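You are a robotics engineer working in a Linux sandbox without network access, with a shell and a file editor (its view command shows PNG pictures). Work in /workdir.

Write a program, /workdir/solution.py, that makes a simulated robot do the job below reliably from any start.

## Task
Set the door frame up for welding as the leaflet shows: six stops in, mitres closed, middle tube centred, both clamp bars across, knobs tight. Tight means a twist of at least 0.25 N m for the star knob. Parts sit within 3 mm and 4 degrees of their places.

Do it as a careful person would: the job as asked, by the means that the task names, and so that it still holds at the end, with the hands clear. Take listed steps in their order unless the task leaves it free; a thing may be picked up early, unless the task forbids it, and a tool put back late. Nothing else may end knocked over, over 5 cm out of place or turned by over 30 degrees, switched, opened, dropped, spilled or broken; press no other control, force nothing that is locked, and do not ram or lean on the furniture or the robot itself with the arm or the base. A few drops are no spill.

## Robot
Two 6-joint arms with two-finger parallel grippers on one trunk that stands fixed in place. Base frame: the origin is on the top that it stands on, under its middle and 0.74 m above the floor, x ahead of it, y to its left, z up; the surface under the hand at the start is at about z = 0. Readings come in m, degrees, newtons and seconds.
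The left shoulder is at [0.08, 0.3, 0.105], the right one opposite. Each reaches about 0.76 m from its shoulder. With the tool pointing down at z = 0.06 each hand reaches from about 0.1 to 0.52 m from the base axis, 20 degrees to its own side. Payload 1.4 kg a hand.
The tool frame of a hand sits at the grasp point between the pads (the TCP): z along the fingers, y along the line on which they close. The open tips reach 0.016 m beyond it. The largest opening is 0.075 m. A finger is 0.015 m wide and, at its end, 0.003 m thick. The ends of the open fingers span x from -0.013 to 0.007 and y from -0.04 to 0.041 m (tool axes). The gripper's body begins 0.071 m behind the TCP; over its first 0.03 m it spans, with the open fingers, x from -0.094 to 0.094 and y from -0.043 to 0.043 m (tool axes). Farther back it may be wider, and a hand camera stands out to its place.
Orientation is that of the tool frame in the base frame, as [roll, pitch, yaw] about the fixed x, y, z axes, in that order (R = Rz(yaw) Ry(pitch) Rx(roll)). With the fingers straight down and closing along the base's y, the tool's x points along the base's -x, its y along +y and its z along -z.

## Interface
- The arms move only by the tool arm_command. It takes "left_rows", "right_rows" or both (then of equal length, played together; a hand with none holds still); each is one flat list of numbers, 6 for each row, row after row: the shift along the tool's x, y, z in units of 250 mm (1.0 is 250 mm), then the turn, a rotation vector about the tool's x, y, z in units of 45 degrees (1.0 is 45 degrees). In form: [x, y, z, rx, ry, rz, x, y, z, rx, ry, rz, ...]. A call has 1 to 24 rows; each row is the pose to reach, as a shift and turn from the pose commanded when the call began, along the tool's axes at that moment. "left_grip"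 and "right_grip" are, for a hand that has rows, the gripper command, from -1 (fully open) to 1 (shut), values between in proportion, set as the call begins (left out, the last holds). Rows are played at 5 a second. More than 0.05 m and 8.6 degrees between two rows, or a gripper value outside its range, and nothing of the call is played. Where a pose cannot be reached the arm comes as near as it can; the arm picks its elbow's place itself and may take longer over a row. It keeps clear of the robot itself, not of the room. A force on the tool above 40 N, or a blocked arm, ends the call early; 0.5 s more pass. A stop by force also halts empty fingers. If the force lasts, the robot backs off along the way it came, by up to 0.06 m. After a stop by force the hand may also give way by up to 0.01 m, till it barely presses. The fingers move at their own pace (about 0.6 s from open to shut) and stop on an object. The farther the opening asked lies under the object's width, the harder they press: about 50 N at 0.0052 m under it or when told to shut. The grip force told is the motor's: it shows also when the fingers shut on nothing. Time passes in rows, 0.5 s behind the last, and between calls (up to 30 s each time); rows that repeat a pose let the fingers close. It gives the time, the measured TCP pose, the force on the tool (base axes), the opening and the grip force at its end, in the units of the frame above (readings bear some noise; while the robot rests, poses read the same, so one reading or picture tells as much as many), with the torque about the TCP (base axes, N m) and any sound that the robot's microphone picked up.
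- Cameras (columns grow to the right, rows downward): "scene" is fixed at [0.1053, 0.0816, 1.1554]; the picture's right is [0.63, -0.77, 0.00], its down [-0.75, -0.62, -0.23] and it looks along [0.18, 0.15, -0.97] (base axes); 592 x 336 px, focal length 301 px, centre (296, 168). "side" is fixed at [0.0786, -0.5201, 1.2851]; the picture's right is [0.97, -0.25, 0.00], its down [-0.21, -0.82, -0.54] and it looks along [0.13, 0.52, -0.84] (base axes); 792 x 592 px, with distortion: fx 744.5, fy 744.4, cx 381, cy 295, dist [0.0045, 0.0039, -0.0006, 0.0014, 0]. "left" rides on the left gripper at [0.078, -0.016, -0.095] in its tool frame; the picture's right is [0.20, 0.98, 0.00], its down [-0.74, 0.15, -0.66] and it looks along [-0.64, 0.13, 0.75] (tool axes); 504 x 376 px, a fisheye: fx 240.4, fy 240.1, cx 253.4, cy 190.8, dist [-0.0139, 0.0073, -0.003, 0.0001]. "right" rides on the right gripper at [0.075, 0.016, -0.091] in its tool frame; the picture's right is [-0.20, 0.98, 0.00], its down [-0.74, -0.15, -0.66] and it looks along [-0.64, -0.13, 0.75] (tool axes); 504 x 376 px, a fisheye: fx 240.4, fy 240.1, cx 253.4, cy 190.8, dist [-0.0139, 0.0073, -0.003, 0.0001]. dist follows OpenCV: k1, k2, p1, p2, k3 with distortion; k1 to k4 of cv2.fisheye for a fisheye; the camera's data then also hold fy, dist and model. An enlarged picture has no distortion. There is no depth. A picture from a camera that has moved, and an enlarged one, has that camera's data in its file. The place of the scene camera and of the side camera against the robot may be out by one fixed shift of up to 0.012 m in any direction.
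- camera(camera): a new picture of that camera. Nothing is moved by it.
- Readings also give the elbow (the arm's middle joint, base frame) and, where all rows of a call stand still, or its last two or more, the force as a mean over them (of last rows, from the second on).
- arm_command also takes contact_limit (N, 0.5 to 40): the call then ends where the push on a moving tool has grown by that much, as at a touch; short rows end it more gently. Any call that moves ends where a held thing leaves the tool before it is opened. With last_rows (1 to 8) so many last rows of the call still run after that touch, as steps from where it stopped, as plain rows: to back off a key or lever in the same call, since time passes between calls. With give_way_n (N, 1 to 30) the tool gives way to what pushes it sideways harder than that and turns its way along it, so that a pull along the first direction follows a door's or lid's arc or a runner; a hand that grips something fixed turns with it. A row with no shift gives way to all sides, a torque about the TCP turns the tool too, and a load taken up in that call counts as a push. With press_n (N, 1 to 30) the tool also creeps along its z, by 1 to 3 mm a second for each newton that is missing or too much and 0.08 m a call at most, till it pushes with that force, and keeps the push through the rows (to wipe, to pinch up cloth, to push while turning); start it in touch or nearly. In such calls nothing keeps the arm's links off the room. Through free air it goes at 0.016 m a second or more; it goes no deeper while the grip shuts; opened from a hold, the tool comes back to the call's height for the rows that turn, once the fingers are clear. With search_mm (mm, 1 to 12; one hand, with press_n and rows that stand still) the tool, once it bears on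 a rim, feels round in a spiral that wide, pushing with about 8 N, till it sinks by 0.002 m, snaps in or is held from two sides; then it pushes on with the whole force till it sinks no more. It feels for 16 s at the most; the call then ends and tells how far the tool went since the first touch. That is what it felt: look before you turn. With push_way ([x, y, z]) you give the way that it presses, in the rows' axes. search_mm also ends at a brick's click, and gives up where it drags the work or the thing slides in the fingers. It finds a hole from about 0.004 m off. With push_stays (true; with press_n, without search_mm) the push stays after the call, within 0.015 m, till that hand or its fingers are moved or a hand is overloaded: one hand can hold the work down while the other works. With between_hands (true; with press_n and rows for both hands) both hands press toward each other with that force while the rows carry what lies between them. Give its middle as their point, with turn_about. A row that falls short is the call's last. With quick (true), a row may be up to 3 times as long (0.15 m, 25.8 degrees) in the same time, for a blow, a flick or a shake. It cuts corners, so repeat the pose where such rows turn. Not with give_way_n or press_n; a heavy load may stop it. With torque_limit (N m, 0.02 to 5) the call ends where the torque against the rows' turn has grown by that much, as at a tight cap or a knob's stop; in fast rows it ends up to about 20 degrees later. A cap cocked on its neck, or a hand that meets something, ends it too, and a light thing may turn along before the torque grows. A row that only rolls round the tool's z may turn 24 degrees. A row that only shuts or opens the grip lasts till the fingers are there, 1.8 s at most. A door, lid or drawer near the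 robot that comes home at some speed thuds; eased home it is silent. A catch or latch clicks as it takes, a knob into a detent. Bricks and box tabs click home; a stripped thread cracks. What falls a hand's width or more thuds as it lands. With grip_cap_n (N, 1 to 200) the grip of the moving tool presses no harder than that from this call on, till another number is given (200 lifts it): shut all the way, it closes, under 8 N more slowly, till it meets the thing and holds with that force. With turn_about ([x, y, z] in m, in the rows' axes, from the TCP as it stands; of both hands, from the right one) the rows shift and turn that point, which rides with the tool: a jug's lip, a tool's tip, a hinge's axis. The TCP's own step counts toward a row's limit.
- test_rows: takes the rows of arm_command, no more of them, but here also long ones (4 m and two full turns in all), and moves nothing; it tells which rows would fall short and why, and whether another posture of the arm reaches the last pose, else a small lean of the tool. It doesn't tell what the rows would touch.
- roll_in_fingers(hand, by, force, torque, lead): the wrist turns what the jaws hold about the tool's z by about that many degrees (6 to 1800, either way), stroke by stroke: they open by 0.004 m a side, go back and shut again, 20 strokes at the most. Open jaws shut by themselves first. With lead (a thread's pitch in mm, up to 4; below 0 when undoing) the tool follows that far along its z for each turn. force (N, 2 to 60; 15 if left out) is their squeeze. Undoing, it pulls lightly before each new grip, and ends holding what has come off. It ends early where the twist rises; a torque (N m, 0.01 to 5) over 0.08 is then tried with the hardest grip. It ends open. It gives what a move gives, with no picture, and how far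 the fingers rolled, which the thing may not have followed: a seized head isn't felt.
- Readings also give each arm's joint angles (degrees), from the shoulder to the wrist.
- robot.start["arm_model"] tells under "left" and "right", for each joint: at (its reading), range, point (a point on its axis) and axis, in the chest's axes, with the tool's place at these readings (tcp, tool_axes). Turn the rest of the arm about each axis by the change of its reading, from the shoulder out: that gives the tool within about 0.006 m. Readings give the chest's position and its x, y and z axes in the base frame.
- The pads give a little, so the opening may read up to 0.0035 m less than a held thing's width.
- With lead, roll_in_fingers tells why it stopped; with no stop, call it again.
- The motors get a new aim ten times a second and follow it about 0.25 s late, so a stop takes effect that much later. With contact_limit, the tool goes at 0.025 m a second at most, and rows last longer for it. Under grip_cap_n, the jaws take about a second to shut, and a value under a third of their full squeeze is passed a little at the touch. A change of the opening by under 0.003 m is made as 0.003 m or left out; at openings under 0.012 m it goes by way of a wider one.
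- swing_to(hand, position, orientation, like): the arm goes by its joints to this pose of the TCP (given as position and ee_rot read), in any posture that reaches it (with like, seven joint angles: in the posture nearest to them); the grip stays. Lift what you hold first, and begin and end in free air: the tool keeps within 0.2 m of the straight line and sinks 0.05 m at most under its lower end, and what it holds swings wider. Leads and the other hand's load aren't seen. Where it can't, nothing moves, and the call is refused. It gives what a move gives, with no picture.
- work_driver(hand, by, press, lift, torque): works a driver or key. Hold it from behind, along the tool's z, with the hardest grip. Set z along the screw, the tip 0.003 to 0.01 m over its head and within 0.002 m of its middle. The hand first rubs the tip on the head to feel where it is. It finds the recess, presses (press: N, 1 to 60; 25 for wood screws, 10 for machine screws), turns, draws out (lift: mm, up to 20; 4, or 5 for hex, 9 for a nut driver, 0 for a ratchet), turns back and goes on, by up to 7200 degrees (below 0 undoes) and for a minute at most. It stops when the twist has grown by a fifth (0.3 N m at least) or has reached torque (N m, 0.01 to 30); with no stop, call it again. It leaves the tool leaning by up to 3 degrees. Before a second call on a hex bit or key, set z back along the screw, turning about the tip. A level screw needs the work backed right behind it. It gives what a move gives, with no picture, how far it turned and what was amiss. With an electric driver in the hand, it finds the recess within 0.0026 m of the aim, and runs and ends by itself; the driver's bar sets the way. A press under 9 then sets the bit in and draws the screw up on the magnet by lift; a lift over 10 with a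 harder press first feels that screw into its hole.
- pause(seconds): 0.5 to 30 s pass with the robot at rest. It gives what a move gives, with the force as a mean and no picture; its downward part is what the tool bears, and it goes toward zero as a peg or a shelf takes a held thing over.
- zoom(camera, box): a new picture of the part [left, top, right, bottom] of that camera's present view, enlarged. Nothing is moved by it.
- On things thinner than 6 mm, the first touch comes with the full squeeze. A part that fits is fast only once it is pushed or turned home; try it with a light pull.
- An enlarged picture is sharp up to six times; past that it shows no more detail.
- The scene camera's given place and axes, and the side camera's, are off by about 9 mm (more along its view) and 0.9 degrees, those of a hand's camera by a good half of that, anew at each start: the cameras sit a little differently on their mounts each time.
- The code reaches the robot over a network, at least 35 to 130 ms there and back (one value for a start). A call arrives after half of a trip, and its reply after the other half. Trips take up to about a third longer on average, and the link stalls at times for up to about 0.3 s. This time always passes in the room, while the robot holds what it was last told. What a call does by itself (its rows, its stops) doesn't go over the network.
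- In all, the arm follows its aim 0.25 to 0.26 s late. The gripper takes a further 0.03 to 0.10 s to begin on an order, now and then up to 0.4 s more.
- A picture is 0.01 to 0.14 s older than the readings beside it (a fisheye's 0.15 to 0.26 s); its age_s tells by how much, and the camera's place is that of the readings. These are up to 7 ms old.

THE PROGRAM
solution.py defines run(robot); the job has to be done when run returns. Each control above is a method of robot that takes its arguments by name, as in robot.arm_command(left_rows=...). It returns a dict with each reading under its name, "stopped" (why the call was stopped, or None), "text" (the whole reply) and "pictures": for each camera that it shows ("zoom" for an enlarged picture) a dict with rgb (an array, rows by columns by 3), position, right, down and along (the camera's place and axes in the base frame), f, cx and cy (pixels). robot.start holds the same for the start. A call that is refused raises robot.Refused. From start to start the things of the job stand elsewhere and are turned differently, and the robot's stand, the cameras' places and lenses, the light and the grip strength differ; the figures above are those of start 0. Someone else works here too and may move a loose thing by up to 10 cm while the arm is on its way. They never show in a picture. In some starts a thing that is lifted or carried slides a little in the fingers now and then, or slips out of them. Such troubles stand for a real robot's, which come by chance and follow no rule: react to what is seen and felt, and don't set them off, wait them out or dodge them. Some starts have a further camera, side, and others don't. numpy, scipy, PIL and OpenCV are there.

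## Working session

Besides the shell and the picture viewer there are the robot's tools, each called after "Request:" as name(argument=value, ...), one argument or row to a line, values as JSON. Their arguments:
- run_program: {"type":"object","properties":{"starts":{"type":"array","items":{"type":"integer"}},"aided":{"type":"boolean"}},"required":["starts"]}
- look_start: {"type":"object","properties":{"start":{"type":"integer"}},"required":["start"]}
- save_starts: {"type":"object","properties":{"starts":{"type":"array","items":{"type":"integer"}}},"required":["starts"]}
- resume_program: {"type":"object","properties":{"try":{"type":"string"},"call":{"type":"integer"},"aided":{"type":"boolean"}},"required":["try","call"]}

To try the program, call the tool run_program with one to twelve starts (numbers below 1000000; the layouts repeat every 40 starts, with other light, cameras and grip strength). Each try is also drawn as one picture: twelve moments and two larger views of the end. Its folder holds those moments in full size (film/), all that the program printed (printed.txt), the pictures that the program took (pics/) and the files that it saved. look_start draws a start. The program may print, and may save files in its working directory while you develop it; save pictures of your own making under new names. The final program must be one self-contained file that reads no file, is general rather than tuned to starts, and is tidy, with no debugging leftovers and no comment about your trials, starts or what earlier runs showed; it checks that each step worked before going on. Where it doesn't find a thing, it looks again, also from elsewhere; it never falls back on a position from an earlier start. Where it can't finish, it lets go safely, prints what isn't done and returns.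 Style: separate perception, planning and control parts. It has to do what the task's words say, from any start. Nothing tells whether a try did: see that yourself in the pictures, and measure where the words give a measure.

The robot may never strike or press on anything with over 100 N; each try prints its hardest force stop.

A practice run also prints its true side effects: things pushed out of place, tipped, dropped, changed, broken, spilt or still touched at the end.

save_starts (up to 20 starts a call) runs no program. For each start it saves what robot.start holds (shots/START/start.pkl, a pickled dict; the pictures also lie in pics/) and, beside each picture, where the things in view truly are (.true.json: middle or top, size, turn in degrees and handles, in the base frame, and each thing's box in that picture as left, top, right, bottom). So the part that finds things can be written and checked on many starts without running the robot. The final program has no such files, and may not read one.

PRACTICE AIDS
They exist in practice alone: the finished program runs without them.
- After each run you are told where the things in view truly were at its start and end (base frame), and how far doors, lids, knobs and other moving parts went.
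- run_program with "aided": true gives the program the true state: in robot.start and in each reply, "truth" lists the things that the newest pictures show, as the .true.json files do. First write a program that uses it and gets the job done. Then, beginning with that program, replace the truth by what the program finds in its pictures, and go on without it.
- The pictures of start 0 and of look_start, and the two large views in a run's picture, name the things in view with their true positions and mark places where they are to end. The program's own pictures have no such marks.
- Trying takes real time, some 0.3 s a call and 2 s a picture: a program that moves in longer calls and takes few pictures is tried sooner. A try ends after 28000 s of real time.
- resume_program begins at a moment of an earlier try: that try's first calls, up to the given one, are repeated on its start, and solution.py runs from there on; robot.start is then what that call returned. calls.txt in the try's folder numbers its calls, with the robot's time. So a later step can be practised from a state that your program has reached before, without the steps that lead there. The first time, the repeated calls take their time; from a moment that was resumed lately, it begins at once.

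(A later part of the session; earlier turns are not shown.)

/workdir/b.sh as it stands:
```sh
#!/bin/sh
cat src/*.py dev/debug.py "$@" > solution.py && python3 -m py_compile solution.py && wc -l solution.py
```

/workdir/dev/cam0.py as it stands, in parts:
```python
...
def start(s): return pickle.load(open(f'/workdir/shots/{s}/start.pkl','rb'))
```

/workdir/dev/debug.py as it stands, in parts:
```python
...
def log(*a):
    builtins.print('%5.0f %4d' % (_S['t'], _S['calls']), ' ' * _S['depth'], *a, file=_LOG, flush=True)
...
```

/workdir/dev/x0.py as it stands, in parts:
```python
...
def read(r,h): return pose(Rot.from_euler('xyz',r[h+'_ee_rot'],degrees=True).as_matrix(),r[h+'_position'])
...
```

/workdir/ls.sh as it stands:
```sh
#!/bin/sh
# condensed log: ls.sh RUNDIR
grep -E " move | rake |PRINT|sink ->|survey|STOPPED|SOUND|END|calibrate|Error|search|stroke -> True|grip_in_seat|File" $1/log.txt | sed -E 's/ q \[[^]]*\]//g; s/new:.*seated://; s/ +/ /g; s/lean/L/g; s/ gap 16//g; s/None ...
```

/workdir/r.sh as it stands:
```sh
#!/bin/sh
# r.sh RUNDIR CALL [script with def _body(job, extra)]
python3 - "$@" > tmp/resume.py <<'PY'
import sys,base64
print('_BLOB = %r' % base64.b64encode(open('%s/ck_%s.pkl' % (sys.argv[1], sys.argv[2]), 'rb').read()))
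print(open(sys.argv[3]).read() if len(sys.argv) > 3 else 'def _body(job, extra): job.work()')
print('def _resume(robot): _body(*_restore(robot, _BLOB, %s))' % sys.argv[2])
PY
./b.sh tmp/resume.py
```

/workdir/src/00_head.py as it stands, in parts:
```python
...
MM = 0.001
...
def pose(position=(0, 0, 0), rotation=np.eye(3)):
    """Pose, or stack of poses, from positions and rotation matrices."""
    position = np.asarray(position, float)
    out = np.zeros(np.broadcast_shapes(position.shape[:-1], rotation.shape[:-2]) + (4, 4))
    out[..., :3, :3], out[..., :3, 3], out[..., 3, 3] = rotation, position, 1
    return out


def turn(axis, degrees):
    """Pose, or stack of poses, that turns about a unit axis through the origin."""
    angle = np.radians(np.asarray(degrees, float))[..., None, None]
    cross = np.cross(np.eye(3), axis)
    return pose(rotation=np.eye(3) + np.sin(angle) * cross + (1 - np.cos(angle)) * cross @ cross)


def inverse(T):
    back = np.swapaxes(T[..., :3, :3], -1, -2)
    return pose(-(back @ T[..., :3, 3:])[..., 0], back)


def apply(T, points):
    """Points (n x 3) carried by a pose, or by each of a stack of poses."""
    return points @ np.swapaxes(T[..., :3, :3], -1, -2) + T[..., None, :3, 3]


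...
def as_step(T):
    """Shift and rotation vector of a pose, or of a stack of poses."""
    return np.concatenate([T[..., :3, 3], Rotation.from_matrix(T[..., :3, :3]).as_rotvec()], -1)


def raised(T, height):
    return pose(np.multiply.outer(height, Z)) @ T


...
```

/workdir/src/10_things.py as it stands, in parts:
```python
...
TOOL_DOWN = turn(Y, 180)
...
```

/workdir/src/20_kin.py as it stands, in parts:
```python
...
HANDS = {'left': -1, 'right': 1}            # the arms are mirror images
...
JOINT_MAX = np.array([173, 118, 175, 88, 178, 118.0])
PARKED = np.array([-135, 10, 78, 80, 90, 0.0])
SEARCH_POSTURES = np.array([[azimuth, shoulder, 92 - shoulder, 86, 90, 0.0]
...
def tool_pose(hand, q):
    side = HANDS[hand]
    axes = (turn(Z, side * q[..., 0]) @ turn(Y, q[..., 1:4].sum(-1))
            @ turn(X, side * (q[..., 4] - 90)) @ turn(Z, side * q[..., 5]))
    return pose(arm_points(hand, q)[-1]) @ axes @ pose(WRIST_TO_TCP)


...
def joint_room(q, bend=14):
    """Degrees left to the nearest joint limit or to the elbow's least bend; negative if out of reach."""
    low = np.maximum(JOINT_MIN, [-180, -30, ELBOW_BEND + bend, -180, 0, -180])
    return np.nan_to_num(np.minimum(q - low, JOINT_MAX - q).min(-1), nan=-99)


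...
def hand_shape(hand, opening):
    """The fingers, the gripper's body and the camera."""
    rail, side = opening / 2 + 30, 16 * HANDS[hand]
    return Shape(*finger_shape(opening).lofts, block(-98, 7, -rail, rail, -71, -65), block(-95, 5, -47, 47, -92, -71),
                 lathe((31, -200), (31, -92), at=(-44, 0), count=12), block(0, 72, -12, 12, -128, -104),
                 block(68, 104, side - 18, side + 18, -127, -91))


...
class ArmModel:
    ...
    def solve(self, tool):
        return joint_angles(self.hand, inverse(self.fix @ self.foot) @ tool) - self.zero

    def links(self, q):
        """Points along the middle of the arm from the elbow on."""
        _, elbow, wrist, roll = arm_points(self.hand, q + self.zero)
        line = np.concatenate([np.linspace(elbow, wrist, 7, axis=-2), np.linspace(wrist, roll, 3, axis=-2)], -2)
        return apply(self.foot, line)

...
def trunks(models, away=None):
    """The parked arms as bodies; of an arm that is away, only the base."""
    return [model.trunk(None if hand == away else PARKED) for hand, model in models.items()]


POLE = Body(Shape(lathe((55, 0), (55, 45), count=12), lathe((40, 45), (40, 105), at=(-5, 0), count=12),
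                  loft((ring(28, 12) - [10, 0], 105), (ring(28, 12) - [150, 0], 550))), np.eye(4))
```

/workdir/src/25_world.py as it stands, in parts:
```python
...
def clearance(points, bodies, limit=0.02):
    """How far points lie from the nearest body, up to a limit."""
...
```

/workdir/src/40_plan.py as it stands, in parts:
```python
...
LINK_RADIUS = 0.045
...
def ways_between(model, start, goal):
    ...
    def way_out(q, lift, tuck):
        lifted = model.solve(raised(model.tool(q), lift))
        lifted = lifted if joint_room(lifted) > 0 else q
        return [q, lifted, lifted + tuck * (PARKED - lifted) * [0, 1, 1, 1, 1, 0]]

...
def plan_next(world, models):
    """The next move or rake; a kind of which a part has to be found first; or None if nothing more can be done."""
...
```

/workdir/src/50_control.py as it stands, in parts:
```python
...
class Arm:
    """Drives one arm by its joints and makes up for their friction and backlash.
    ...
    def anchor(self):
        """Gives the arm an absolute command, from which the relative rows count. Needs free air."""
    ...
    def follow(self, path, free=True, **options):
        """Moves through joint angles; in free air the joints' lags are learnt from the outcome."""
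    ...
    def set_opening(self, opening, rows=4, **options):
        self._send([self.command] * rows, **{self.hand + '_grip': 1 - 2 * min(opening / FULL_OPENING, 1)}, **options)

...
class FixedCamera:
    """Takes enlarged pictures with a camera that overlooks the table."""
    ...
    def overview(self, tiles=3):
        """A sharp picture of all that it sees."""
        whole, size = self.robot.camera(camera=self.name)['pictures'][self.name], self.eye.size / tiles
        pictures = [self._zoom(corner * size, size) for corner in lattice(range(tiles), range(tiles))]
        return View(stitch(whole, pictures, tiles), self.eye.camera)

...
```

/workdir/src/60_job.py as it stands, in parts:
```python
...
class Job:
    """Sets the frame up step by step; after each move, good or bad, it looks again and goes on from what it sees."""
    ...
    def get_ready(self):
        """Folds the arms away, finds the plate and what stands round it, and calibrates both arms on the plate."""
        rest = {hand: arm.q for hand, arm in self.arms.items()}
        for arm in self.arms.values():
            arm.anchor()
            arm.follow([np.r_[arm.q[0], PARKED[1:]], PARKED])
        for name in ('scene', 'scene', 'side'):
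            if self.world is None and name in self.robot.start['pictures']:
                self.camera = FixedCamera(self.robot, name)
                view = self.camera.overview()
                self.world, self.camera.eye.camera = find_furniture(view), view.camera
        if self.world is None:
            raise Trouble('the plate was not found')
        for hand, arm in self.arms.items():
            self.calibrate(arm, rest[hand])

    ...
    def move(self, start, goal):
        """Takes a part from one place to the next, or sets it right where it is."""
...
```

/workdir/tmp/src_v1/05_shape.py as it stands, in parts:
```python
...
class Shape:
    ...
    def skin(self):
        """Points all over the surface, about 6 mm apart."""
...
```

View /workdir/runs/026_start31/film.png

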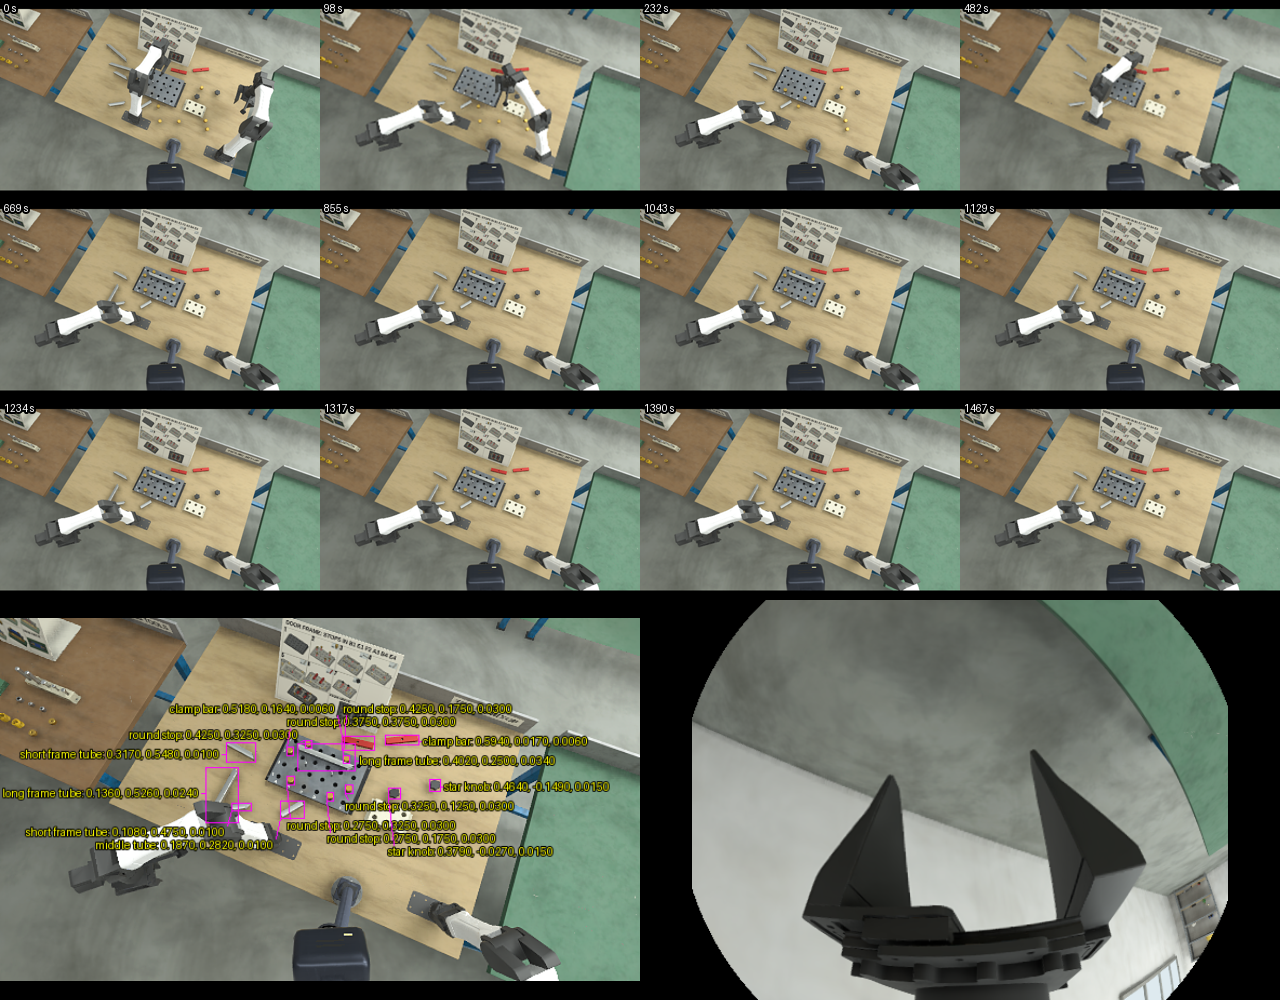

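```bash
cd /workdir && ./ls.sh runs/026_start1 200 | sed -n 3,70p | grep -v "sink"; grep -n -B14 -A3 "STOPPED" runs/026_start1/log.txt | cut -c1-200 | head -50
```

```text
 117 110 survey -> n=15 
 117 110 move left stop  [174. 110. 21.] L 0 ==> left stop B1 at [268. 117. 30.] L 0
 192 160 survey -> n=15 
 192 160 move right stop  [ 176. -212. 20.] L 0 ==> right stop E1 at [265. -33. 30.] L 0
 209 168 STOPPED stopped in row 6 (right hand): the held thing left the tool; the commanded pose is now the measured one
 209 168 PRINT Looking again: stopped in row 6 (right hand): the held thing left the tool; the commanded pose is now the measured one.
 219 184 survey -> n=15 
 219 184 move right stop  [ 181. -208. 20.] L 0 ==> right stop E1 at [265. -33. 30.] L 0
 272 227 survey -> n=15 
 272 227 move right stop  [ 165. -390. 20.] L 0 ==> right stop F2 at [314. -84. 30.] L 0
 320 269 survey -> n=15 
 320 269 move right stop  [ 358. -385. 20.] L 5 ==> right stop E4 at [415. -36. 30.] L 5
 374 312 survey -> n=15 
 374 312 move right stop  [ 162. -256. 20.] L 25 ==> right stop B4 at [418. 114. 30.] L 25
 401 329 PRINT Looking again: the fingers missed a stop.
 410 347 survey -> n=15 
 410 347 move right stop  [ 303. -156. 12.] L 0 ==> right stop  [ 140. -120. 12.] L 0
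 459 385 survey -> n=15 
 459 385 move left stop  [ 142. -121. 12.] L 45 ==> left stop B4 at [418. 114. 30.] L 45
 527 437 survey -> n=15 
 527 437 move right stop  [ 136. -286. 12.] L 15 gap 11 ==> right stop  [ 200. -180. 12.] L 0
 554 453 PRINT Looking again: the fingers missed a stop.
 563 469 survey -> n=15 
 563 469 move right stop  [ 136. -286. 12.] L 15 gap 11 ==> right stop  [ 200. -180. 12.] L 0
 592 487 STOPPED stopped in row 6 (right hand): the held thing left the tool; the commanded pose is now the measured one
 592 487 PRINT Looking again: stopped in row 6 (right hand): the held thing left the tool; the commanded pose is now the measured one.
 602 504 survey -> n=15 
 602 504 move right stop  [ 149. -289. 12.] L 15 gap 11 ==> right stop  [ 200. -180. 12.] L 0
 644 535 survey -> n=15 
 644 535 move left stop  [ 200. -176. 12.] L 35 ==> left stop A3 at [369. 165. 30.] L 55
 685 560 PRINT Looking again: the fingers missed a stop.
 690 577 survey -> n=15 
 690 577 move left stop  [ 200. -175. 12.] L 35 ==> left stop A3 at [369. 165. 30.] L 55
 747 611 STOPPED stopped in row 4 (left hand): the arm was blocked (hand on something outside); the commanded pose is now the measured one
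 763 620 PRINT Looking again: stopped in row 4 (left hand): the arm was blocked (hand on something outside); the commanded pose is now the measured one.
 777 638 survey -> n=15 
 777 638 move left stop  [ 182. -176. 12.] L 45 ==> left stop  [140. 480. 20.] L 45
 815 663 PRINT Looking again: the fingers missed a stop.
 830 680 survey -> n=15 
 830 680 move left stop  [ 182. -176. 12.] L 35 ==> left stop A3 at [369. 165. 30.] L 55
 874 705 PRINT Looking again: the fingers missed a stop.
 888 722 survey -> n=15 
 888 722 move left stop  [ 182. -176. 12.] L 45 ==> left stop  [140. 480. 20.] L 45
 917 739 PRINT Looking again: the fingers missed a stop.
 932 756 survey -> n=15 
 932 756 move left stop  [ 182. -176. 12.] L 35 ==> left stop A3 at [369. 165. 30.] L 55
 978 781 PRINT Looking again: the fingers missed a stop.
 992 798 survey -> n=15 
 992 798 move left stop  [ 182. -176. 12.] L 45 ==> left stop  [140. 480. 20.] L 45
 1032 823 PRINT Looking again: the fingers missed a stop.
 1047 828 PRINT Not done: no stop at A3; no long tube at row 4; no long tube at row 1; no short tube at column A; no short tube at column F; no middle tube at the middle; no clamp bar at the left stud
 1047 828 END real 538 cpu 74
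20-  178  142    guide -> TRUTH left stop true-believed [-0.  -0.1 -0.2] yaw -18.6 tool [ 0.  -0.1  0.2] at [-75.   75.1  22.2] lean 1
21-  181  143    move_to -> err [-0.2 -0.3  5.  -0.1 -0.3 -0.2] F [1.7, -0.5, 6.6]
22-  181  143   sink -> True
23-  182  144   set_opening -> 40.0 w 40.0
24-  192  160   seats s93/100
25-  192  160  survey -> n=15 new: longt[390,369,10] longt[466,404,10] short[151,208,10] seated: 
26-  192  160  move right stop None at [ 176. -212.   20.] lean 0 gap 16 q [ 37. -11. 135.  57.  88. -10.] ==> right stop E1 at [265. -33.  30.] lean 0 gap 16 q [46. 26. 91. 64. 88. 45.]
27-  196  161   set_opening -> 40.0 w 40.0
28-  203  164   fit#5 stop share 0.64 moved [-1.2 -1.1  1.1  0.   0.   0.2]
29-  205  165   move_to -> err [-0.4  0.2  0.  -0.   0.4 -0.1] F [0.3, -0.7, 0.4]
30-  205  165   settle -> True err [-0.4  0.2  0.  -0.   0.4 -0.1] F [0.3, -0.7, 0.4]
31-  206  166   move_to -> err [ 0.2  0.8  0.4  0.1  0.3 -0. ] F [-0.2, -0.6, 1.2]
32-  206  166   settle -> True err [ 0.2  0.8  0.4  0.1  0.3 -0. ] F [-0.2, -0.6, 1.2]
33-  208  167   set_opening -> 0.0 w 23.0
34:  209  168   STOPPED stopped in row 6 (right hand): the held thing left the tool; the commanded pose is now the measured one
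35-  209  168  PRINT Looking again: stopped in row 6 (right hand): the held thing left the tool; the commanded pose is now the measured one.
36-  219  184   seats s93/100
37-  219  184  survey -> n=15 new: stop[181,-208,20] seated: 
--
155-  551  451   settle -> False err [ 7.6  0.3 78.7  2.2  5.9  1.1] F [-1.7, 1.1, -1.6]
156-  552  452   set_opening -> 0.0 w 0.0
157-  554  453   set_opening -> 35.0 w 35.1
158-  554  453  PRINT Looking again: the fingers missed a stop.
159-  563  469   seats s92/100 s84/100 s81/100 s75/100 s77/100
160-  563  469  survey -> n=15 new:  seated: 
161-  563  469  move right stop None at [ 136. -286.   12.] lean 15 gap 11 q [  7. -18. 145.  64.  77. -46.] ==> right stop None at [ 200. -180.   12.] lean 0 gap 16 q [ 33.  -4. 132.  53.  88.  31.]
162-  568  470   set_opening -> 35.0 w 35.1
163-  576  473   fit#30 stop share 0.69 moved [-2.9 -3.   0.2 -0.   0.   0.1]
164-  577  474   move_to -> err [-1.8  1.5  5.9  0.1  0.7 -0.3] F [0.5, 1.2, 1.6]
165-  579  476   settle -> True err [-1.3  0.4  4.7 -0.2  0.7 -0.4] F [0.1, 0.4, 0.7]
166-  580  477   move_to -> err [ 5.6  0.2  2.6  0.  -0.8 -0.2] F [-0.3, 0.9, 1.5]
167-  589  485   settle -> False err [ 1.9 -0.2 -0.1 -0.   0.3 -0.1] F [1.4, -0.4, 0.5]
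168-  590  486   set_opening -> 0.0 w 23.0
169:  592  487   STOPPED stopped in row 6 (right hand): the held thing left the tool; the commanded pose is now the measured one
170-  592  487  PRINT Looking again: stopped in row 6 (right hand): the held thing left the tool; the commanded pose is now the measured one.
171-  602  504   seats s93/100 s84/100 s81/100 s4/0 s75/100 s78/100
172-  602  504  survey -> n=15 new: stop[149,-289,12] seated: 
--
198-  690  577   seats s90/100 s84/100 s81/100 s76/100 s77/100
199-  690  577  survey -> n=15 new: stop[200,-175,12] seated: 
200-  690  577  move left stop None at [ 200. -175.   12.] lean 35 gap 16 q [ 87.  50.  69.  62. 122. -88.] ==> left stop A3 at [369. 165.  30.] lean 55 gap 16 q [  3.  -3. 139.   7.  44. -38.]
201-  694  578   set_opening -> 40.0 w 40.0
202-  698  580   fit#34 stop share 0.70 moved [-2.5 -3.7  8.  -0.   0.  -0.7]
203-  699  581   move_to -> err [ 4.3  6.9  4.5  0.8 -0.1  1.2] F [0.3, -0.3, 2.0]
204-  707  589   settle -> False err [ 6.1  4.2  7.7  1.  -0.   1.2] F [0.0, 6.1, -1.3]
205-  708  590   move_to -> err [7.6 7.1 3.2 0.9 0.1 0.8] F [0.4, -0.4, 1.8]
206-  716  598   settle -> False err [ 2.6  3.6 -5.1  1.3 -1.6 -0.2] F [0.8, 1.7, 4.0]
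207-  718  599   set_opening -> 0.0 w 23.0
208-  724  603   fit#35 stop share 0.67 moved [-2.1 -1.2 -0.1 -0.   0.1  0. ]
209-  724  604   fit#36 plate share 0.83 moved [-1.5 -2.3  1.8 -0.6  0.1  0. ]
```

```bash
cd /workdir && for s in 35 0 3 5; do echo == $s; grep -B3 "STOPPED" runs/026_start$s/log.txt | cut -c1-150 | grep -v "^--"; done; grep -h SOUND runs/026*/log.txt | head
```

```text
== 35
  419  335   settle -> True err [ 0.3 -0.2 -0.3 -0.1  0.1  0.1] F [-0.6, 0.1, 1.1]
  421  336   set_opening -> 0.0 w 22.9
  428  340   fit#24 stop share 0.81 moved [-0.1 -0.9 -0.9  0.5 -0.3  0.4]
  430  341    STOPPED stopped in row 6 (right hand): the held thing left the tool; the commanded pose is now the measured one
 1113  910   move_to -> err [-1.1  0.7  1.7 -0.2 -0.3  0.4] F [3.7, 4.2, 0.7]
 1114  911   settle -> True err [ 0.   0.6 -0.5 -0.1 -0.3  0.2] F [0.6, 0.7, 1.5]
 1116  912   set_opening -> 0.0 w 19.3
 1118  913   STOPPED stopped in row 6 (right hand): the held thing left the tool; the commanded pose is now the measured one
 1467 1199   set_opening -> 54.0 w 53.6
 1474 1202   settle -> True err [-0.   1.  -0.3 -0.  -0.   0.5] F [2.7, 1.3, -0.1]
 1475 1203   set_opening -> 0.0 w 34.7
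 1478 1204    STOPPED stopped in row 9 (right hand): the torque grew by the amount asked; the commanded pose is now the measured one
 1711 1337   set_opening -> 54.0 w 54.0
 1721 1343   settle -> False err [ 3.  -1.1  1.2 -0.6  1.6  3.3] F [-0.3, -0.2, -1.0]
 1723 1344   set_opening -> 0.0 w 37.4
 1728 1345    STOPPED stopped in row 13 (right hand): the torque grew by the amount asked; the commanded pose is now the measured one
 1852 1421   set_opening -> 54.0 w 53.8
 1862 1427   settle -> False err [0.5 2.4 0.1 0.7 2.  3.9] F [2.2, 1.5, 0.9]
 1864 1428   set_opening -> 0.0 w 38.3
 1867 1429    STOPPED stopped in row 10 (right hand): the torque grew by the amount asked; the commanded pose is now the measured one
 1901 1444   set_opening -> 54.0 w 53.5
 1910 1450   settle -> False err [ 2.6  3.   0.4  2.3  4.2 19. ] F [-1.5, 0.1, -0.9]
 1912 1451   set_opening -> 0.0 w 36.4
 1917 1452    STOPPED stopped in row 14 (right hand): the torque grew by the amount asked; the commanded pose is now the measured one
 1928 1456   set_opening -> 54.0 w 54.0
 1934 1459   settle -> True err [ 0.5 -0.6  0.6  0.  -0.9  2. ] F [2.0, 2.6, 0.5]
 1936 1460   set_opening -> 0.0 w 35.3
 1937 1461    STOPPED stopped in row 4 (right hand): the torque grew by the amount asked; the commanded pose is now the measured one
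 1945 1464    STOPPED stopped in row 9 (right hand): the torque grew by the amount asked; the commanded pose is now the measured one
 2374 1672   set_opening -> 54.0 w 53.8
 2384 1678   settle -> False err [-6.2 -4.2 -5.7 -1.4  3.3  1.9] F [1.1, -0.1, -0.9]
 2386 1679   set_opening -> 0.0 w 34.9
 2393 1681    STOPPED stopped in row 9 (right hand): the torque grew by the amount asked; the commanded pose is now the measured one
== 0
 1649 1236   set_opening -> 54.0 w 53.8
 1656 1239   settle -> True err [ 0.7 -0.2 -0.6  0.3  0.1  0.4] F [2.4, 1.8, 0.2]
 1657 1240   set_opening -> 0.0 w 34.8
 1660 1241    STOPPED stopped in row 9 (left hand): the torque grew by the amount asked; the commanded pose is now the measured one
 1690 1252   set_opening -> 54.0 w 53.8
 1696 1255   settle -> True err [-0.1  0.9 -1.  -0.2  0.3  2.1] F [2.4, 0.7, 0.2]
 1697 1256   set_opening -> 0.0 w 35.1
 1707 1258    STOPPED stopped in row 9 (left hand): the torque grew by the amount asked; the commanded pose is now the measured one
 2066 1403   set_opening -> 54.0 w 54.1
 2072 1405   settle -> True err [ 0.4  0.1  0.   0.1 -0.1  0.1] F [-2.6, 2.1, -0.3]
 2074 1406   set_opening -> 0.0 w 35.1
 2078 1407    STOPPED stopped in row 12 (left hand): the torque grew by the amount asked; the commanded pose is now the measured one
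 2090 1411    STOPPED stopped in row 5 (left hand): the held thing left the tool; the commanded pose is now the measured one
 2121 1441    settle -> True err [ 0.1 -0.5 -0.4 -0.4  0.1 -0. ] F [0.2, -0.1, 0.1]
 2123 1442    set_opening -> 0.0 w 35.1
 2123 1442   screw_on [ 12.42  12.45 100.18  69.02  92.72  71.53] [-0.  -0.2  0.  -0.   0.  -0. ]
 2125 1443    STOPPED stopped in row 4 (left hand): the torque grew by the amount asked; the commanded pose is now the measured one
== 3
  441  354   move_to -> err [ 1.3 -0.1  0.3 -0.  -0.1  0.1] F [0.6, 0.0, 1.3]
  441  354   settle -> True err [ 1.3 -0.1  0.3 -0.  -0.1  0.1] F [0.6, 0.0, 1.3]
  442  355   set_opening -> 0.0 w 23.1
  444  356   STOPPED stopped in row 6 (right hand): the held thing left the tool; the commanded pose is now the measured one
  468  379   move_to -> err [-0.2  0.3  0.5  0.1 -0.   0.1] F [0.0, -0.8, 0.9]
  468  379   settle -> True err [-0.2  0.3  0.5  0.1 -0.   0.1] F [0.0, -0.8, 0.9]
  470  380   set_opening -> 0.0 w 22.9
  472  381   STOPPED stopped in row 6 (right hand): the held thing left the tool; the commanded pose is now the measured one
  817  664   move_to -> err [-0.6  0.6  1.8 -0.1  0.2  0.4] F [-0.6, 0.3, 1.9]
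  818  665   settle -> True err [ 1.3  0.8 -0.5  0.   0.1 -0.2] F [0.1, 0.6, 1.4]
  820  666   set_opening -> 0.0 w 19.7
  825  668   STOPPED stopped in row 10 (right hand): the held thing left the tool; the commanded pose is now the measured one
 1354 1135   move_to -> err [-2.6  0.9 -0.3 -0.3  0.7  0.1] F [-0.3, 0.1, 6.6]
 1363 1143   settle -> False err [-2.6  1.  -0.8 -0.1  0.7 -0.2] F [-1.6, -0.6, 4.6]
 1365 1144   set_opening -> 0.0 w 23.5
 1371 1146   STOPPED stopped in row 16 (right hand): the held thing left the tool; the commanded pose is now the measured one
== 5
 1092  914   move_to -> err [ 1.   1.6  1.   0.  -0.4  0.2] F [0.7, 0.9, 1.8]
 1092  914   settle -> True err [ 1.   1.6  1.   0.  -0.4  0.2] F [0.7, 0.9, 1.8]
 1094  915   set_opening -> 0.0 w 23.5
 1096  916   STOPPED stopped in row 6 (right hand): the held thing left the tool; the commanded pose is now the measured one
 1434 1151   set_opening -> 54.0 w 53.7
 1440 1153   settle -> True err [-0.  -1.  -0.4 -0.  -0.1 -0.1] F [1.4, -0.8, -2.0]
 1441 1154   set_opening -> 0.0 w 34.8
 1443 1155    STOPPED stopped in row 5 (left hand): the torque grew by the amount asked; the commanded pose is now the measured one
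 1704 1243   set_opening -> 54.0 w 54.2
 1714 1249   settle -> False err [-2.7  1.1 -2.8  1.2  3.5  2.8] F [-1.5, 1.3, -1.4]
 1716 1250   set_opening -> 0.0 w 36.5
 1724 1252    STOPPED stopped in row 11 (left hand): the torque grew by the amount asked; the commanded pose is now the measured one
 1817 1305   set_opening -> 54.0 w 53.7
 1822 1307   settle -> True err [ 1.3  0.4  0.1 -0.2 -0.1 -0.1] F [-2.8, 1.9, -2.5]
 1824 1308   set_opening -> 0.0 w 34.8
 1826 1309    STOPPED stopped in row 6 (left hand): the torque grew by the amount asked; the commanded pose is now the measured one
 1836 1313   set_opening -> 54.0 w 53.7
 1842 1315   settle -> True err [ 1.1  0.4  0.8 -0.3  0.1  1. ] F [-2.4, 1.9, -1.2]
 1844 1316   set_opening -> 0.0 w 34.8
 1847 1317    STOPPED stopped in row 7 (left hand): the torque grew by the amount asked; the commanded pose is now the measured one
 2087 1399   set_opening -> 54.0 w 54.2
 2093 1401   settle -> True err [0.4 0.5 0.3 0.2 0.2 0. ] F [-3.2, 1.7, -2.2]
 2094 1402   set_opening -> 0.0 w 35.5
 2097 1403    STOPPED stopped in row 7 (left hand): the torque grew by the amount asked; the commanded pose is now the measured one
 2106 1406    STOPPED stopped in row 15 (left hand): the held thing left the tool; the commanded pose is now the measured one
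 2109 1408   set_opening -> 54.0 w 54.0
 2116 1411   settle -> True err [-0.7  0.7  0.5  0.5  0.1 -0.4] F [-1.4, 0.8, -1.4]
 2118 1412   set_opening -> 0.0 w 35.2
 2119 1413    STOPPED stopped in row 4 (left hand): the torque grew by the amount asked; the commanded pose is now the measured one
```

```bash
cd /workdir && awk '($2>=312 && $2<=329) || ($2>=437 && $2<=453) || ($2>=535 && $2<=560)|| ($2>=600 && $2<=663)' runs/026_start1/log.txt | grep -v "seats\|survey" | cut -c1-200; sed -n '441,452p' runs/026_start1/calls.txt | cut -c1-200
```

```text
  374  312  move right stop None at [ 162. -256.   20.] lean 25 gap 16 q [ 67. -14. 145.  64. 108. -52.] ==> right stop B4 at [418. 114.  30.] lean 25 gap 16 q [ 38.  57.  45.  67.  65. 114.]
  377  313   set_opening -> 40.0 w 40.0
  387  317   fit#21 stop share 0.55 moved [-1.4 -1.   1.7  0.   0.   0.1]
  388  318   move_to -> err [ 1.4 -0.7  0.1  0.   0.1 -0.1] F [-0.1, 0.3, 1.8]
  388  318   settle -> True err [ 1.4 -0.7  0.1  0.   0.1 -0.1] F [-0.1, 0.3, 1.8]
  390  319   move_to -> err [ 0.6 -0.8  5.9 -0.1  0.1 -0.2] F [-0.3, -0.6, 2.4]
  398  327   settle -> False err [ -9.3 -19.8  15.7  -5.7   2.8  -0.3] F [1.1, 0.0, -0.7]
  399  328   set_opening -> 0.0 w 0.0
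  401  329   set_opening -> 40.0 w 40.0
  401  329  PRINT Looking again: the fingers missed a stop.
  527  437  move right stop None at [ 136. -286.   12.] lean 15 gap 11 q [  7. -18. 145.  64.  77. -46.] ==> right stop None at [ 200. -180.   12.] lean 0 gap 16 q [ 33.  -4. 132.  53.  88.  31.]
  532  438   set_opening -> 35.0 w 34.8
  540  441   fit#29 stop share 0.69 moved [-3.  -3.2  0.   0.   0.   0.4]
  542  442   move_to -> err [-0.1  0.1  1.8  0.   0.4 -0. ] F [-0.1, 1.1, 1.4]
  542  442   settle -> True err [-0.1  0.1  1.8  0.   0.4 -0. ] F [-0.1, 1.1, 1.4]
  542  443   move_to -> err [-0.8 -0.2 22.9  0.1  0.5  0. ] F [-0.3, 0.6, 1.8]
  551  451   settle -> False err [ 7.6  0.3 78.7  2.2  5.9  1.1] F [-1.7, 1.1, -1.6]
  552  452   set_opening -> 0.0 w 0.0
  554  453   set_opening -> 35.0 w 35.1
  554  453  PRINT Looking again: the fingers missed a stop.
  644  535  move left stop None at [ 200. -176.   12.] lean 35 gap 16 q [ 87.  51.  68.  62. 122. -88.] ==> left stop A3 at [369. 165.  30.] lean 55 gap 16 q [  3.  -3. 139.   7.  44. -38.]
  648  536   set_opening -> 40.0 w 39.4
  660  540   fit#33 stop share 0.69 moved [ 0.2 -3.9  6.6  0.   0.  -0.6]
  662  541   move_to -> err [-4.4  1.  22.9 -0.2 -0.1 -0.5] F [-2.4, -0.4, 11.6]
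  671  549   settle -> False err [-4.1  1.3 22.5 -0.2 -0.2 -0.6] F [-2.3, -2.3, 7.0]
  672  550   move_to -> err [-4.3  1.5 46.  -0.3 -0.2 -0.6] F [-1.1, 6.6, 1.7]
  682  558   settle -> False err [-17.   -2.6 199.4  -0.5  -9.8 -13.1] F [0.3, -0.2, -1.5]
  684  559   set_opening -> 0.0 w 0.0
  685  560   set_opening -> 40.0 w 40.0
  685  560  PRINT Looking again: the fingers missed a stop.
  724  603   fit#35 stop share 0.67 moved [-2.1 -1.2 -0.1 -0.   0.1  0. ]
  724  604   fit#36 plate share 0.83 moved [-1.5 -2.3  1.8 -0.6  0.1  0. ]
  724  604   sink 
  743  609    move_to -> err [   5.8 -256.5    6.2   35.4  -21.2  -47. ] F [2.7, -2.7, -1.1]
  747  611      STOPPED stopped in row 4 (left hand): the arm was blocked (hand on something outside); the commanded pose is now the measured one
  751  613   move_to -> err [-14.2  -2.2  39.5  -1.7   5.3  -0.2] F [0.4, 5.4, -1.0]
  756  616   settle -> False err [-11.9 -16.3 100.6  -9.   11.1   5.7] F [-0.5, 5.7, -3.1]
  761  619   move_to -> err [-16.3  -4.3  47.   -1.9   9.6   4.5] F [-0.2, -2.1, 0.2]
  763  620   set_opening -> 40.0 w 40.0
  763  620  PRINT Looking again: stopped in row 4 (left hand): the arm was blocked (hand on something outside); the commanded pose is now the measured one.
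  777  638  move left stop None at [ 182. -176.   12.] lean 45 gap 16 q [ 84.  52.  58.  73. 132.  94.] ==> left stop None at [140. 480.  20.] lean 45 gap 16 q [-113.   -8.  154.   42.   43.   84.]
  782  639   set_opening -> 40.0 w 40.0
  794  643   fit#37 stop share 0.67 moved [ 1.  -3.2  8.8  0.   0.  -0.1]
  795  644   move_to -> err [-3.5 -0.8  6.4 -0.7  1.3 -0.3] F [-0.9, -6.9, 2.1]
  803  652   settle -> False err [-3.6 -0.   1.6 -0.8  3.1  0. ] F [-0.6, -4.5, 4.4]
  804  653   move_to -> err [-5.5  0.3 23.1 -0.9  3.9  0.1] F [0.7, -4.2, 3.5]
  812  661   settle -> False err [-23.6  -5.4   2.7  -2.3  15.4   0.7] F [0.0, -1.1, 2.4]
  814  662   set_opening -> 0.0 w 0.0
  815  663   set_opening -> 40.0 w 40.0
  815  663  PRINT Looking again: the fingers missed a stop.
441 539.6 s zoom
442 541.5 s arm_command
443 542.4 s arm_command
444 543.4 s arm_command
445 544.4 s arm_command
446 545.6 s arm_command
447 546.7 s arm_command
448 547.9 s arm_command
449 549.1 s arm_command
450 549.9 s arm_command
451 550.6 s arm_command
452 552.2 s arm_command
```

```bash
cd /workdir && cat > tmp/b1.py <<'E'
def _body(job, extra):
    f = Arm._take
    def g(self, reply):
        f(self, reply); t = [l for l in reply['text'].split('\n') if not l.split(':')[0] in reply]
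        log('TEXT', (self.command - self.read).round(1), [k for k in reply if not k.startswith(('left', 'right', 'chest'))], t)
    Arm._take = g
    _S['maxprints'] = 0
    action = plan_next(job.world, job.models)
    try: job.move(*action)
    except Trouble as e: log(e)
E
ls runs/026_start1/ck*| tr '\n' ' '; git -C /workdir status 2>/dev/null | head -1; ./r.sh runs/026_start1 437 tmp/b1.py
```

```text
runs/026_start1/ck_110.pkl runs/026_start1/ck_160.pkl runs/026_start1/ck_184.pkl runs/026_start1/ck_227.pkl runs/026_start1/ck_269.pkl runs/026_start1/ck_312.pkl runs/026_start1/ck_347.pkl runs/026_start1/ck_385.pkl runs/026_start1/ck_437.pkl runs/026_start1/ck_469.pkl runs/026_start1/ck_504.pkl runs/026_start1/ck_535.pkl runs/026_start1/ck_577.pkl runs/026_start1/ck_638.pkl runs/026_start1/ck_680.pkl runs/026_start1/ck_722.pkl runs/026_start1/ck_756.pkl runs/026_start1/ck_798.pkl 2180 solution.py
```

Request:
resume_program(
  try="runs/026_start1",
  call=437,
  aided=true,
)

```text
start 1: the program ran to its end; ended at 554 s after 16 calls; force stops 0; side effects: none; picture: runs/027_start1/film.png
truly, at the start (base frame, m): round stop middle [0.183, -0.385, 0.021], turned 55.0 degrees; round stop middle [0.177, -0.251, 0.021], turned 174.0 degrees; round stop middle [0.19, -0.206, 0.021], turned -176.0 degrees; round stop middle [0.316, -0.148, 0.012], turned 1.0 degrees; round stop middle [0.182, 0.116, 0.021], turned -107.0 degrees; round stop middle [0.376, -0.376, 0.021], turned 94.0 degrees; long frame tube middle [0.467, 0.415, 0.01], turned 74.0 degrees; long frame tube middle [0.392, 0.377, 0.01], turned -88.0 degrees; short frame tube middle [0.33, 0.32, 0.01], turned -90.0 degrees; short frame tube middle [0.156, 0.213, 0.01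], turned 56.0 degrees; middle tube middle [0.227, 0.479, 0.01], turned -97.0 degrees; clamp bar middle [0.454, -0.161, 0.006], turned 116.0 degrees; clamp bar middle [0.43, -0.257, 0.006], turned -107.0 degrees; star knob middle [0.518, -0.343, 0.015], turned -55.0 degrees; star knob middle [0.446, -0.348, 0.015], turned -135.0 degrees; door frame leaflet middle [0.67, 0.0, 0.133], turned -90.0 degrees
truly, at the end (base frame, m): round stop middle [0.325, -0.075, 0.03], turned 113.0 degrees; round stop middle [0.152, -0.281, 0.012], turned 140.0 degrees; round stop middle [0.275, -0.025, 0.03], turned 153.0 degrees; round stop middle [0.425, 0.125, 0.03], turned 132.0 degrees; round stop middle [0.275, 0.125, 0.03], turned -109.0 degrees; round stop middle [0.425, -0.025, 0.03], turned -163.0 degrees; long frame tube middle [0.467, 0.415, 0.01], turned 74.0 degrees; long frame tube middle [0.392, 0.377, 0.01], turned -88.0 degrees; short frame tube middle [0.33, 0.32, 0.01], turned -90.0 degrees; short frame tube middle [0.156, 0.213, 0.01], turned 56.0 degrees; middle tube middle [0.227, 0.479, 0.01], turned -97.0 degrees; clamp bar middle [0.454, -0.161, 0.006], turned 116.0 degrees; clamp bar middle [0.43, -0.257, 0.006], turned -107.0 degrees; star knob middle [0.518, -0.343, 0.015], turned -55.0 degrees; star knob middle [0.446, -0.348, 0.015], turned -135.0 degrees
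```

```bash
cd /workdir && cut -c1-420 runs/027_start1/log.txt
```

```text
  529  437  move right stop None at [ 136. -286.   12.] lean 15 gap 11 q [  7. -18. 145.  64.  77. -46.] ==> right stop None at [ 200. -180.   12.] lean 0 gap 16 q [ 33.  -4. 132.  53.  88.  31.]
  533  438    TEXT [-0.  -0.1  0.1 -0.1  0.1 -0. ] ['stopped', 'text', 'time', 'truth', 'pictures'] []
  533  438   set_opening -> 35.0 w 34.8
  537  439   TEXT [-68.2  15.5 -28.    1.6   6.7  22. ] ['stopped', 'text', 'time', 'truth', 'pictures'] []
  541  440   TEXT [-73.6  15.8 -29.8   1.3   5.9  23.2] ['stopped', 'text', 'time', 'truth', 'pictures'] []
  541  441   fit#1 stop share 0.68 moved [-3.  -3.1  0.3  0.   0.   0.5]
  542  442    TEXT [ 1.1 -1.8 -3.5  3.2 -1.3  0.2] ['stopped', 'text', 'time', 'truth', 'pictures'] []
  542  442   move_to -> err [-1.1  0.5  3.5  0.   0.5  0. ] F [-0.2, 1.8, 0.4]
  542  442   settle -> True err [-1.1  0.5  3.5  0.   0.5  0. ] F [-0.2, 1.8, 0.4]
  543  443    TEXT [-0.3  0.8  1.5 -1.8  0.9 -0.9] ['stopped', 'text', 'time', 'truth', 'pictures'] []
  543  443   move_to -> err [ 0.1  0.2 24.9  0.1  0.   0.1] F [0.0, 1.3, 1.1]
  544  444    TEXT [ -0.3   2.8   8.5 -12.1   0.8  -1. ] ['stopped', 'text', 'time', 'truth', 'pictures'] []
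  545  445    TEXT [ -0.1   2.5   9.4 -10.5   0.8  -0.2] ['stopped', 'text', 'time', 'truth', 'pictures'] []
  547  446    TEXT [ 0.9  2.1  9.5 -9.6  1.7  0.7] ['stopped', 'text', 'time', 'truth', 'pictures'] []
  548  447    TEXT [ 0.2  1.2  9.  -8.9 -0.4 -0. ] ['stopped', 'text', 'time', 'truth', 'pictures'] []
  549  448    TEXT [ 0.1  1.8  7.8 -7.8 -0.4 -0.1] ['stopped', 'text', 'time', 'truth', 'pictures'] []
  550  449    TEXT [ 0.1  2.6  4.8 -5.2 -0.5 -0. ] ['stopped', 'text', 'time', 'truth', 'pictures'] []
  550  450    TEXT [ 0.1  2.7  3.4 -3.7 -0.4 -1.1] ['stopped', 'text', 'time', 'truth', 'pictures'] []
  551  451    TEXT [-1.   2.7  3.4 -3.4 -1.  -1.4] ['stopped', 'text', 'time', 'truth', 'pictures'] []
  551  451   settle -> False err [ 9.1  0.5 85.7  1.   1.6  0.9] F [-1.8, -1.8, -1.7]
  553  452    TEXT [-1.2  2.7  3.1 -3.3 -1.  -1.4] ['stopped', 'text', 'time', 'truth', 'pictures'] []
  553  452   set_opening -> 0.0 w 0.0
  554  453    TEXT [-1.2  2.7  3.2 -3.3 -1.  -1.4] ['stopped', 'text', 'time', 'truth', 'pictures'] []
  554  453   set_opening -> 35.0 w 35.1
  554  453  the fingers missed a stop
  554  453  END real 9 cpu 4
```

```bash
cd /workdir && cat > tmp/b1.py <<'E'
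def _body(job, extra):
    f = Arm._send
    def g(self, commands, **k):
        if _S['calls'] in (442, 443):
            rows = as_step(inverse(tool_pose(self.hand, self.command)) @ tool_pose(self.hand, np.array(commands))) / np.repeat([0.25, np.pi / 4], 3)
            r = self.robot._r.test_rows(**{self.hand + '_rows': rows.ravel().tolist()}); log('TEST', np.array(commands), {k: v for k, v in r.items() if k != 'truth'})
        f(self, commands, **k)
        if _S['calls'] == 443: log('TEXT', self.reply['text'])
        if _S['calls'] > 443: raise SystemExit
    Arm._send = g
    action = plan_next(job.world, job.models)
    job.move(*action)
E
./r.sh runs/026_start1 437 tmp/b1.py
```

```text
2182 solution.py
```

Request:
resume_program(
  try="runs/026_start1",
  call=437,
  aided=true,
)

```text
start 1: the program ran to its end; ended at 545 s after 9 calls; force stops 0; side effects: none; picture: runs/028_start1/film.png
truly, at the start (base frame, m): round stop middle [0.183, -0.385, 0.021], turned 55.0 degrees; round stop middle [0.177, -0.251, 0.021], turned 174.0 degrees; round stop middle [0.19, -0.206, 0.021], turned -176.0 degrees; round stop middle [0.316, -0.148, 0.012], turned 1.0 degrees; round stop middle [0.182, 0.116, 0.021], turned -107.0 degrees; round stop middle [0.376, -0.376, 0.021], turned 94.0 degrees; long frame tube middle [0.467, 0.415, 0.01], turned 74.0 degrees; long frame tube middle [0.392, 0.377, 0.01], turned -88.0 degrees; short frame tube middle [0.33, 0.32, 0.01], turned -90.0 degrees; short frame tube middle [0.156, 0.213, 0.01], turned 56.0 degrees; middle tube middle [0.227, 0.479, 0.01], turned -97.0 degrees; clamp bar middle [0.454, -0.161, 0.006], turned 116.0 degrees; clamp bar middle [0.43, -0.257, 0.006], turned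 -107.0 degrees; star knob middle [0.518, -0.343, 0.015], turned -55.0 degrees; star knob middle [0.446, -0.348, 0.015], turned -135.0 degrees; door frame leaflet middle [0.67, 0.0, 0.133], turned -90.0 degrees
truly, at the end (base frame, m): round stop middle [0.325, -0.075, 0.03], turned 113.0 degrees; round stop middle [0.152, -0.281, 0.012], turned 140.0 degrees; round stop middle [0.275, -0.025, 0.03], turned 153.0 degrees; round stop middle [0.425, 0.125, 0.03], turned 132.0 degrees; round stop middle [0.275, 0.125, 0.03], turned -109.0 degrees; round stop middle [0.425, -0.025, 0.03], turned -163.0 degrees; long frame tube middle [0.467, 0.415, 0.01], turned 74.0 degrees; long frame tube middle [0.392, 0.377, 0.01], turned -88.0 degrees; short frame tube middle [0.33, 0.32, 0.01], turned -90.0 degrees; short frame tube middle [0.156, 0.213, 0.01], turned 56.0 degrees; middle tube middle [0.227, 0.479, 0.01], turned -97.0 degrees; clamp bar middle [0.454, -0.161, 0.006], turned 116.0 degrees; clamp bar middle [0.43, -0.257, 0.006], turned -107.0 degrees; star knob middle [0.518, -0.343, 0.015], turned -55.0 degrees; star knob middle [0.446, -0.348, 0.015], turned -135.0 degrees
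```

```bash
cd /workdir && cut -c1-1200 runs/028_start1/log.txt | tail -n +5
```

```text
  543  442   settle -> True err [-0.7  0.1  1.4 -0.1  0.2 -0.2] F [0.1, 1.7, 0.3]
  543  442    TEST [[  5.33 -20.87 141.84  70.54  78.53 -47.47]
 [  5.33 -19.75 144.24  67.04  78.53 -47.88]
 [  5.33 -18.59 146.33  63.69  78.53 -48.03]
 [  5.33 -18.59 146.33  63.69  78.53 -48.03]] {'stopped': None, 'text': "right hand would fall short: row 2, 3, 4 (row 2: the arm would meet the robot's body; short by 0.012 m and 0.0 degrees; another posture of the arm reaches the last pose)", 'right hand would fall short': "row 2, 3, 4 (row 2: the arm would meet the robot's body; short by 0.012 m and 0.0 degrees; another posture of the arm reaches the last pose)", 'pictures': {}}
  544  443    TEXT time: 544.0
left_position: [-0.165, 0.5243, 0.1919]
left_ee_rot: [-179.7, 12.5, -44.5]
left_force: [0.8, -0.4, -0.2]
left_ft_torque: [0.01, 0.02, 0.03]
left_width: 0.0394
left_gripper_force: 0.0
left_joint angles: [-135.3, 10.2, 0.0, 77.2, 80.2, 89.8, 0.2]
left_elbow: [0.0128, 0.3471, 0.3648]
right_position: [0.1487, -0.2873, 0.048]
right_ee_rot: [163.4, 1.0, -128.7]
right_force: [-0.8, 1.0, 1.5]
right_ft_torque: [0.03, 0.07, -0.05]
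right_width: 0.0348
right_gripper_force: 0.0
right_joint angles: [5.6, -21.2, 0.0, 141.2, 71.4, 77.7, -47.0]
right_elbow: [-0.015, -0.3071, 0.3508]
right hand out of reach, approached as far as the arm can: row 2 (row 2: the arm would meet the robot's body; short by 0.011 m and 0.0 degrees)
right joints allow a turn about the tool's z of: [0.0, 0.0]
chest position: [-0.0, 0.0001, 0.1051]
chest axes: [[1.0, 0.0, 0.0], [0.0, 1.0, 0.0], [0.0, 0.0, 1.0]]
  544  443   move_to -> err [-0.5  0.  23.1 -0.1  0.3  0.1] F [-0.8, 1.0, 1.5]
  544  443    TEST [[  5.33 -20.56 142.01  70.27  78.53 -48.03]
 [  5.33 -17.76 145.59  66.9   78.53 -48.03]
 [  5.33 -18.77 144.01  68.27  78.53 -48.03]] {'stopped': None, 'text': "right hand would fall short: row 2, 3 (row 2: the arm would meet the robot's body; short by 0.018 m and 3.0 degrees; no clear posture reaches the last pose from here; it does with the tool turned by [-11.0, 9.0, 5.0] degrees about the base axes)", 'right hand would fall short': "row 2, 3 (row 2: the arm would meet the robot's body; short by 0.018 m and 3.0 degrees; no clear posture reaches the last pose from here; it does with the tool turned by [-11.0, 9.0, 5.0] degrees about the base axes)", 'pictures': {}}
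  545  444  exit
  545  444  END real 8 cpu 4
```

```bash
cd /workdir && python3 - <<'E'
def sub(f,a,b):
    s=open(f).read(); assert s.count(a)==1,(f,a,s.count(a)); open(f,'w').write(s.replace(a,b))
sub('src/20_kin.py','PARKED = np.array([-135, 10, 78, 80, 90, 0.0])','TUCKED = np.array([0, 10, 78, 80, 90, 0.0])\nPARKED = np.array([-143, 32, 50, 85, 90, 0.0])')
sub('src/40_plan.py','tuck * (PARKED - lifted)','tuck * (TUCKED - lifted)')
sub('src/60_job.py','arm.follow([np.r_[arm.q[0], PARKED[1:]], PARKED])','arm.follow([TUCKED, np.r_[PARKED[0], TUCKED[1:]], PARKED])')
E
cat > tmp/b2.py <<'E'
import re
def _resume(robot):
    job = Job(robot); out = []; rng = np.random.default_rng(int(robot.start['left_position'][0] * 1e4))
    for arm in job.arms.values():
        arm.anchor(); arm.follow([TUCKED, np.r_[PARKED[0], TUCKED[1:]], PARKED]); arm.anchor()
    FixedCamera(robot, 'scene').overview()
    for hand, arm in job.arms.items():
        arm.follow([np.r_[PARKED[0], TUCKED[1:]], TUCKED]); arm.anchor(); m = arm.model; bodies = [POLE, *trunks(job.models, hand)]
        for opening in (0.04, 0.056):
            arm.set_opening(opening); n = 0; skin = hand_shape(hand, round(opening / MM)).skin[::3]
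            while n < 700:
                p = rng.uniform([0.0, -0.55, 0.015], [0.42, 0.3, 0.1]) * [1, HANDS[hand], 1]; yaw = rng.uniform(0, 360)
                T = pose(p) @ turn(turn(Z, yaw)[:3, 0], 62 * rng.uniform() ** 1.3) @ turn(Z, rng.uniform(0, 360)) @ TOOL_DOWN
                q = m.solve(T)
                if joint_room(q, 6) < 2.5: continue
                c = min(clearance(apply(T, skin), bodies, .1).min(), clearance(m.links(q), bodies, .15).min() - LINK_RADIUS)
                if c < -0.005 or (c > 0.06 and rng.uniform() > .06): continue
                hi = m.solve(raised(T, .09)); hi = hi if joint_room(hi, 3) > 1 else q + 0.3 * (TUCKED - q) * [0, 1, 1, 1, 1, 0]
                Q = np.r_[np.linspace(arm.command, hi, 13)[1:], np.linspace(hi, q, 13)[1:]]
                rows = as_step(inverse(tool_pose(hand, arm.command)) @ tool_pose(hand, Q)) / np.repeat([0.25, np.pi / 4], 3)
                try: t = robot.test_rows(**{hand + '_rows': rows.ravel().tolist()})['text']
                except robot.Refused as e: t = 'REFUSED ' + str(e)
                out.append((hand, opening, Q, t)); n += 1
        arm.follow([np.r_[PARKED[0], TUCKED[1:]], PARKED]); arm.anchor()
    pickle.dump(out, open('self.pkl', 'wb'))
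E
./b.sh tmp/b2.py
```

```text
2193 solution.py
```

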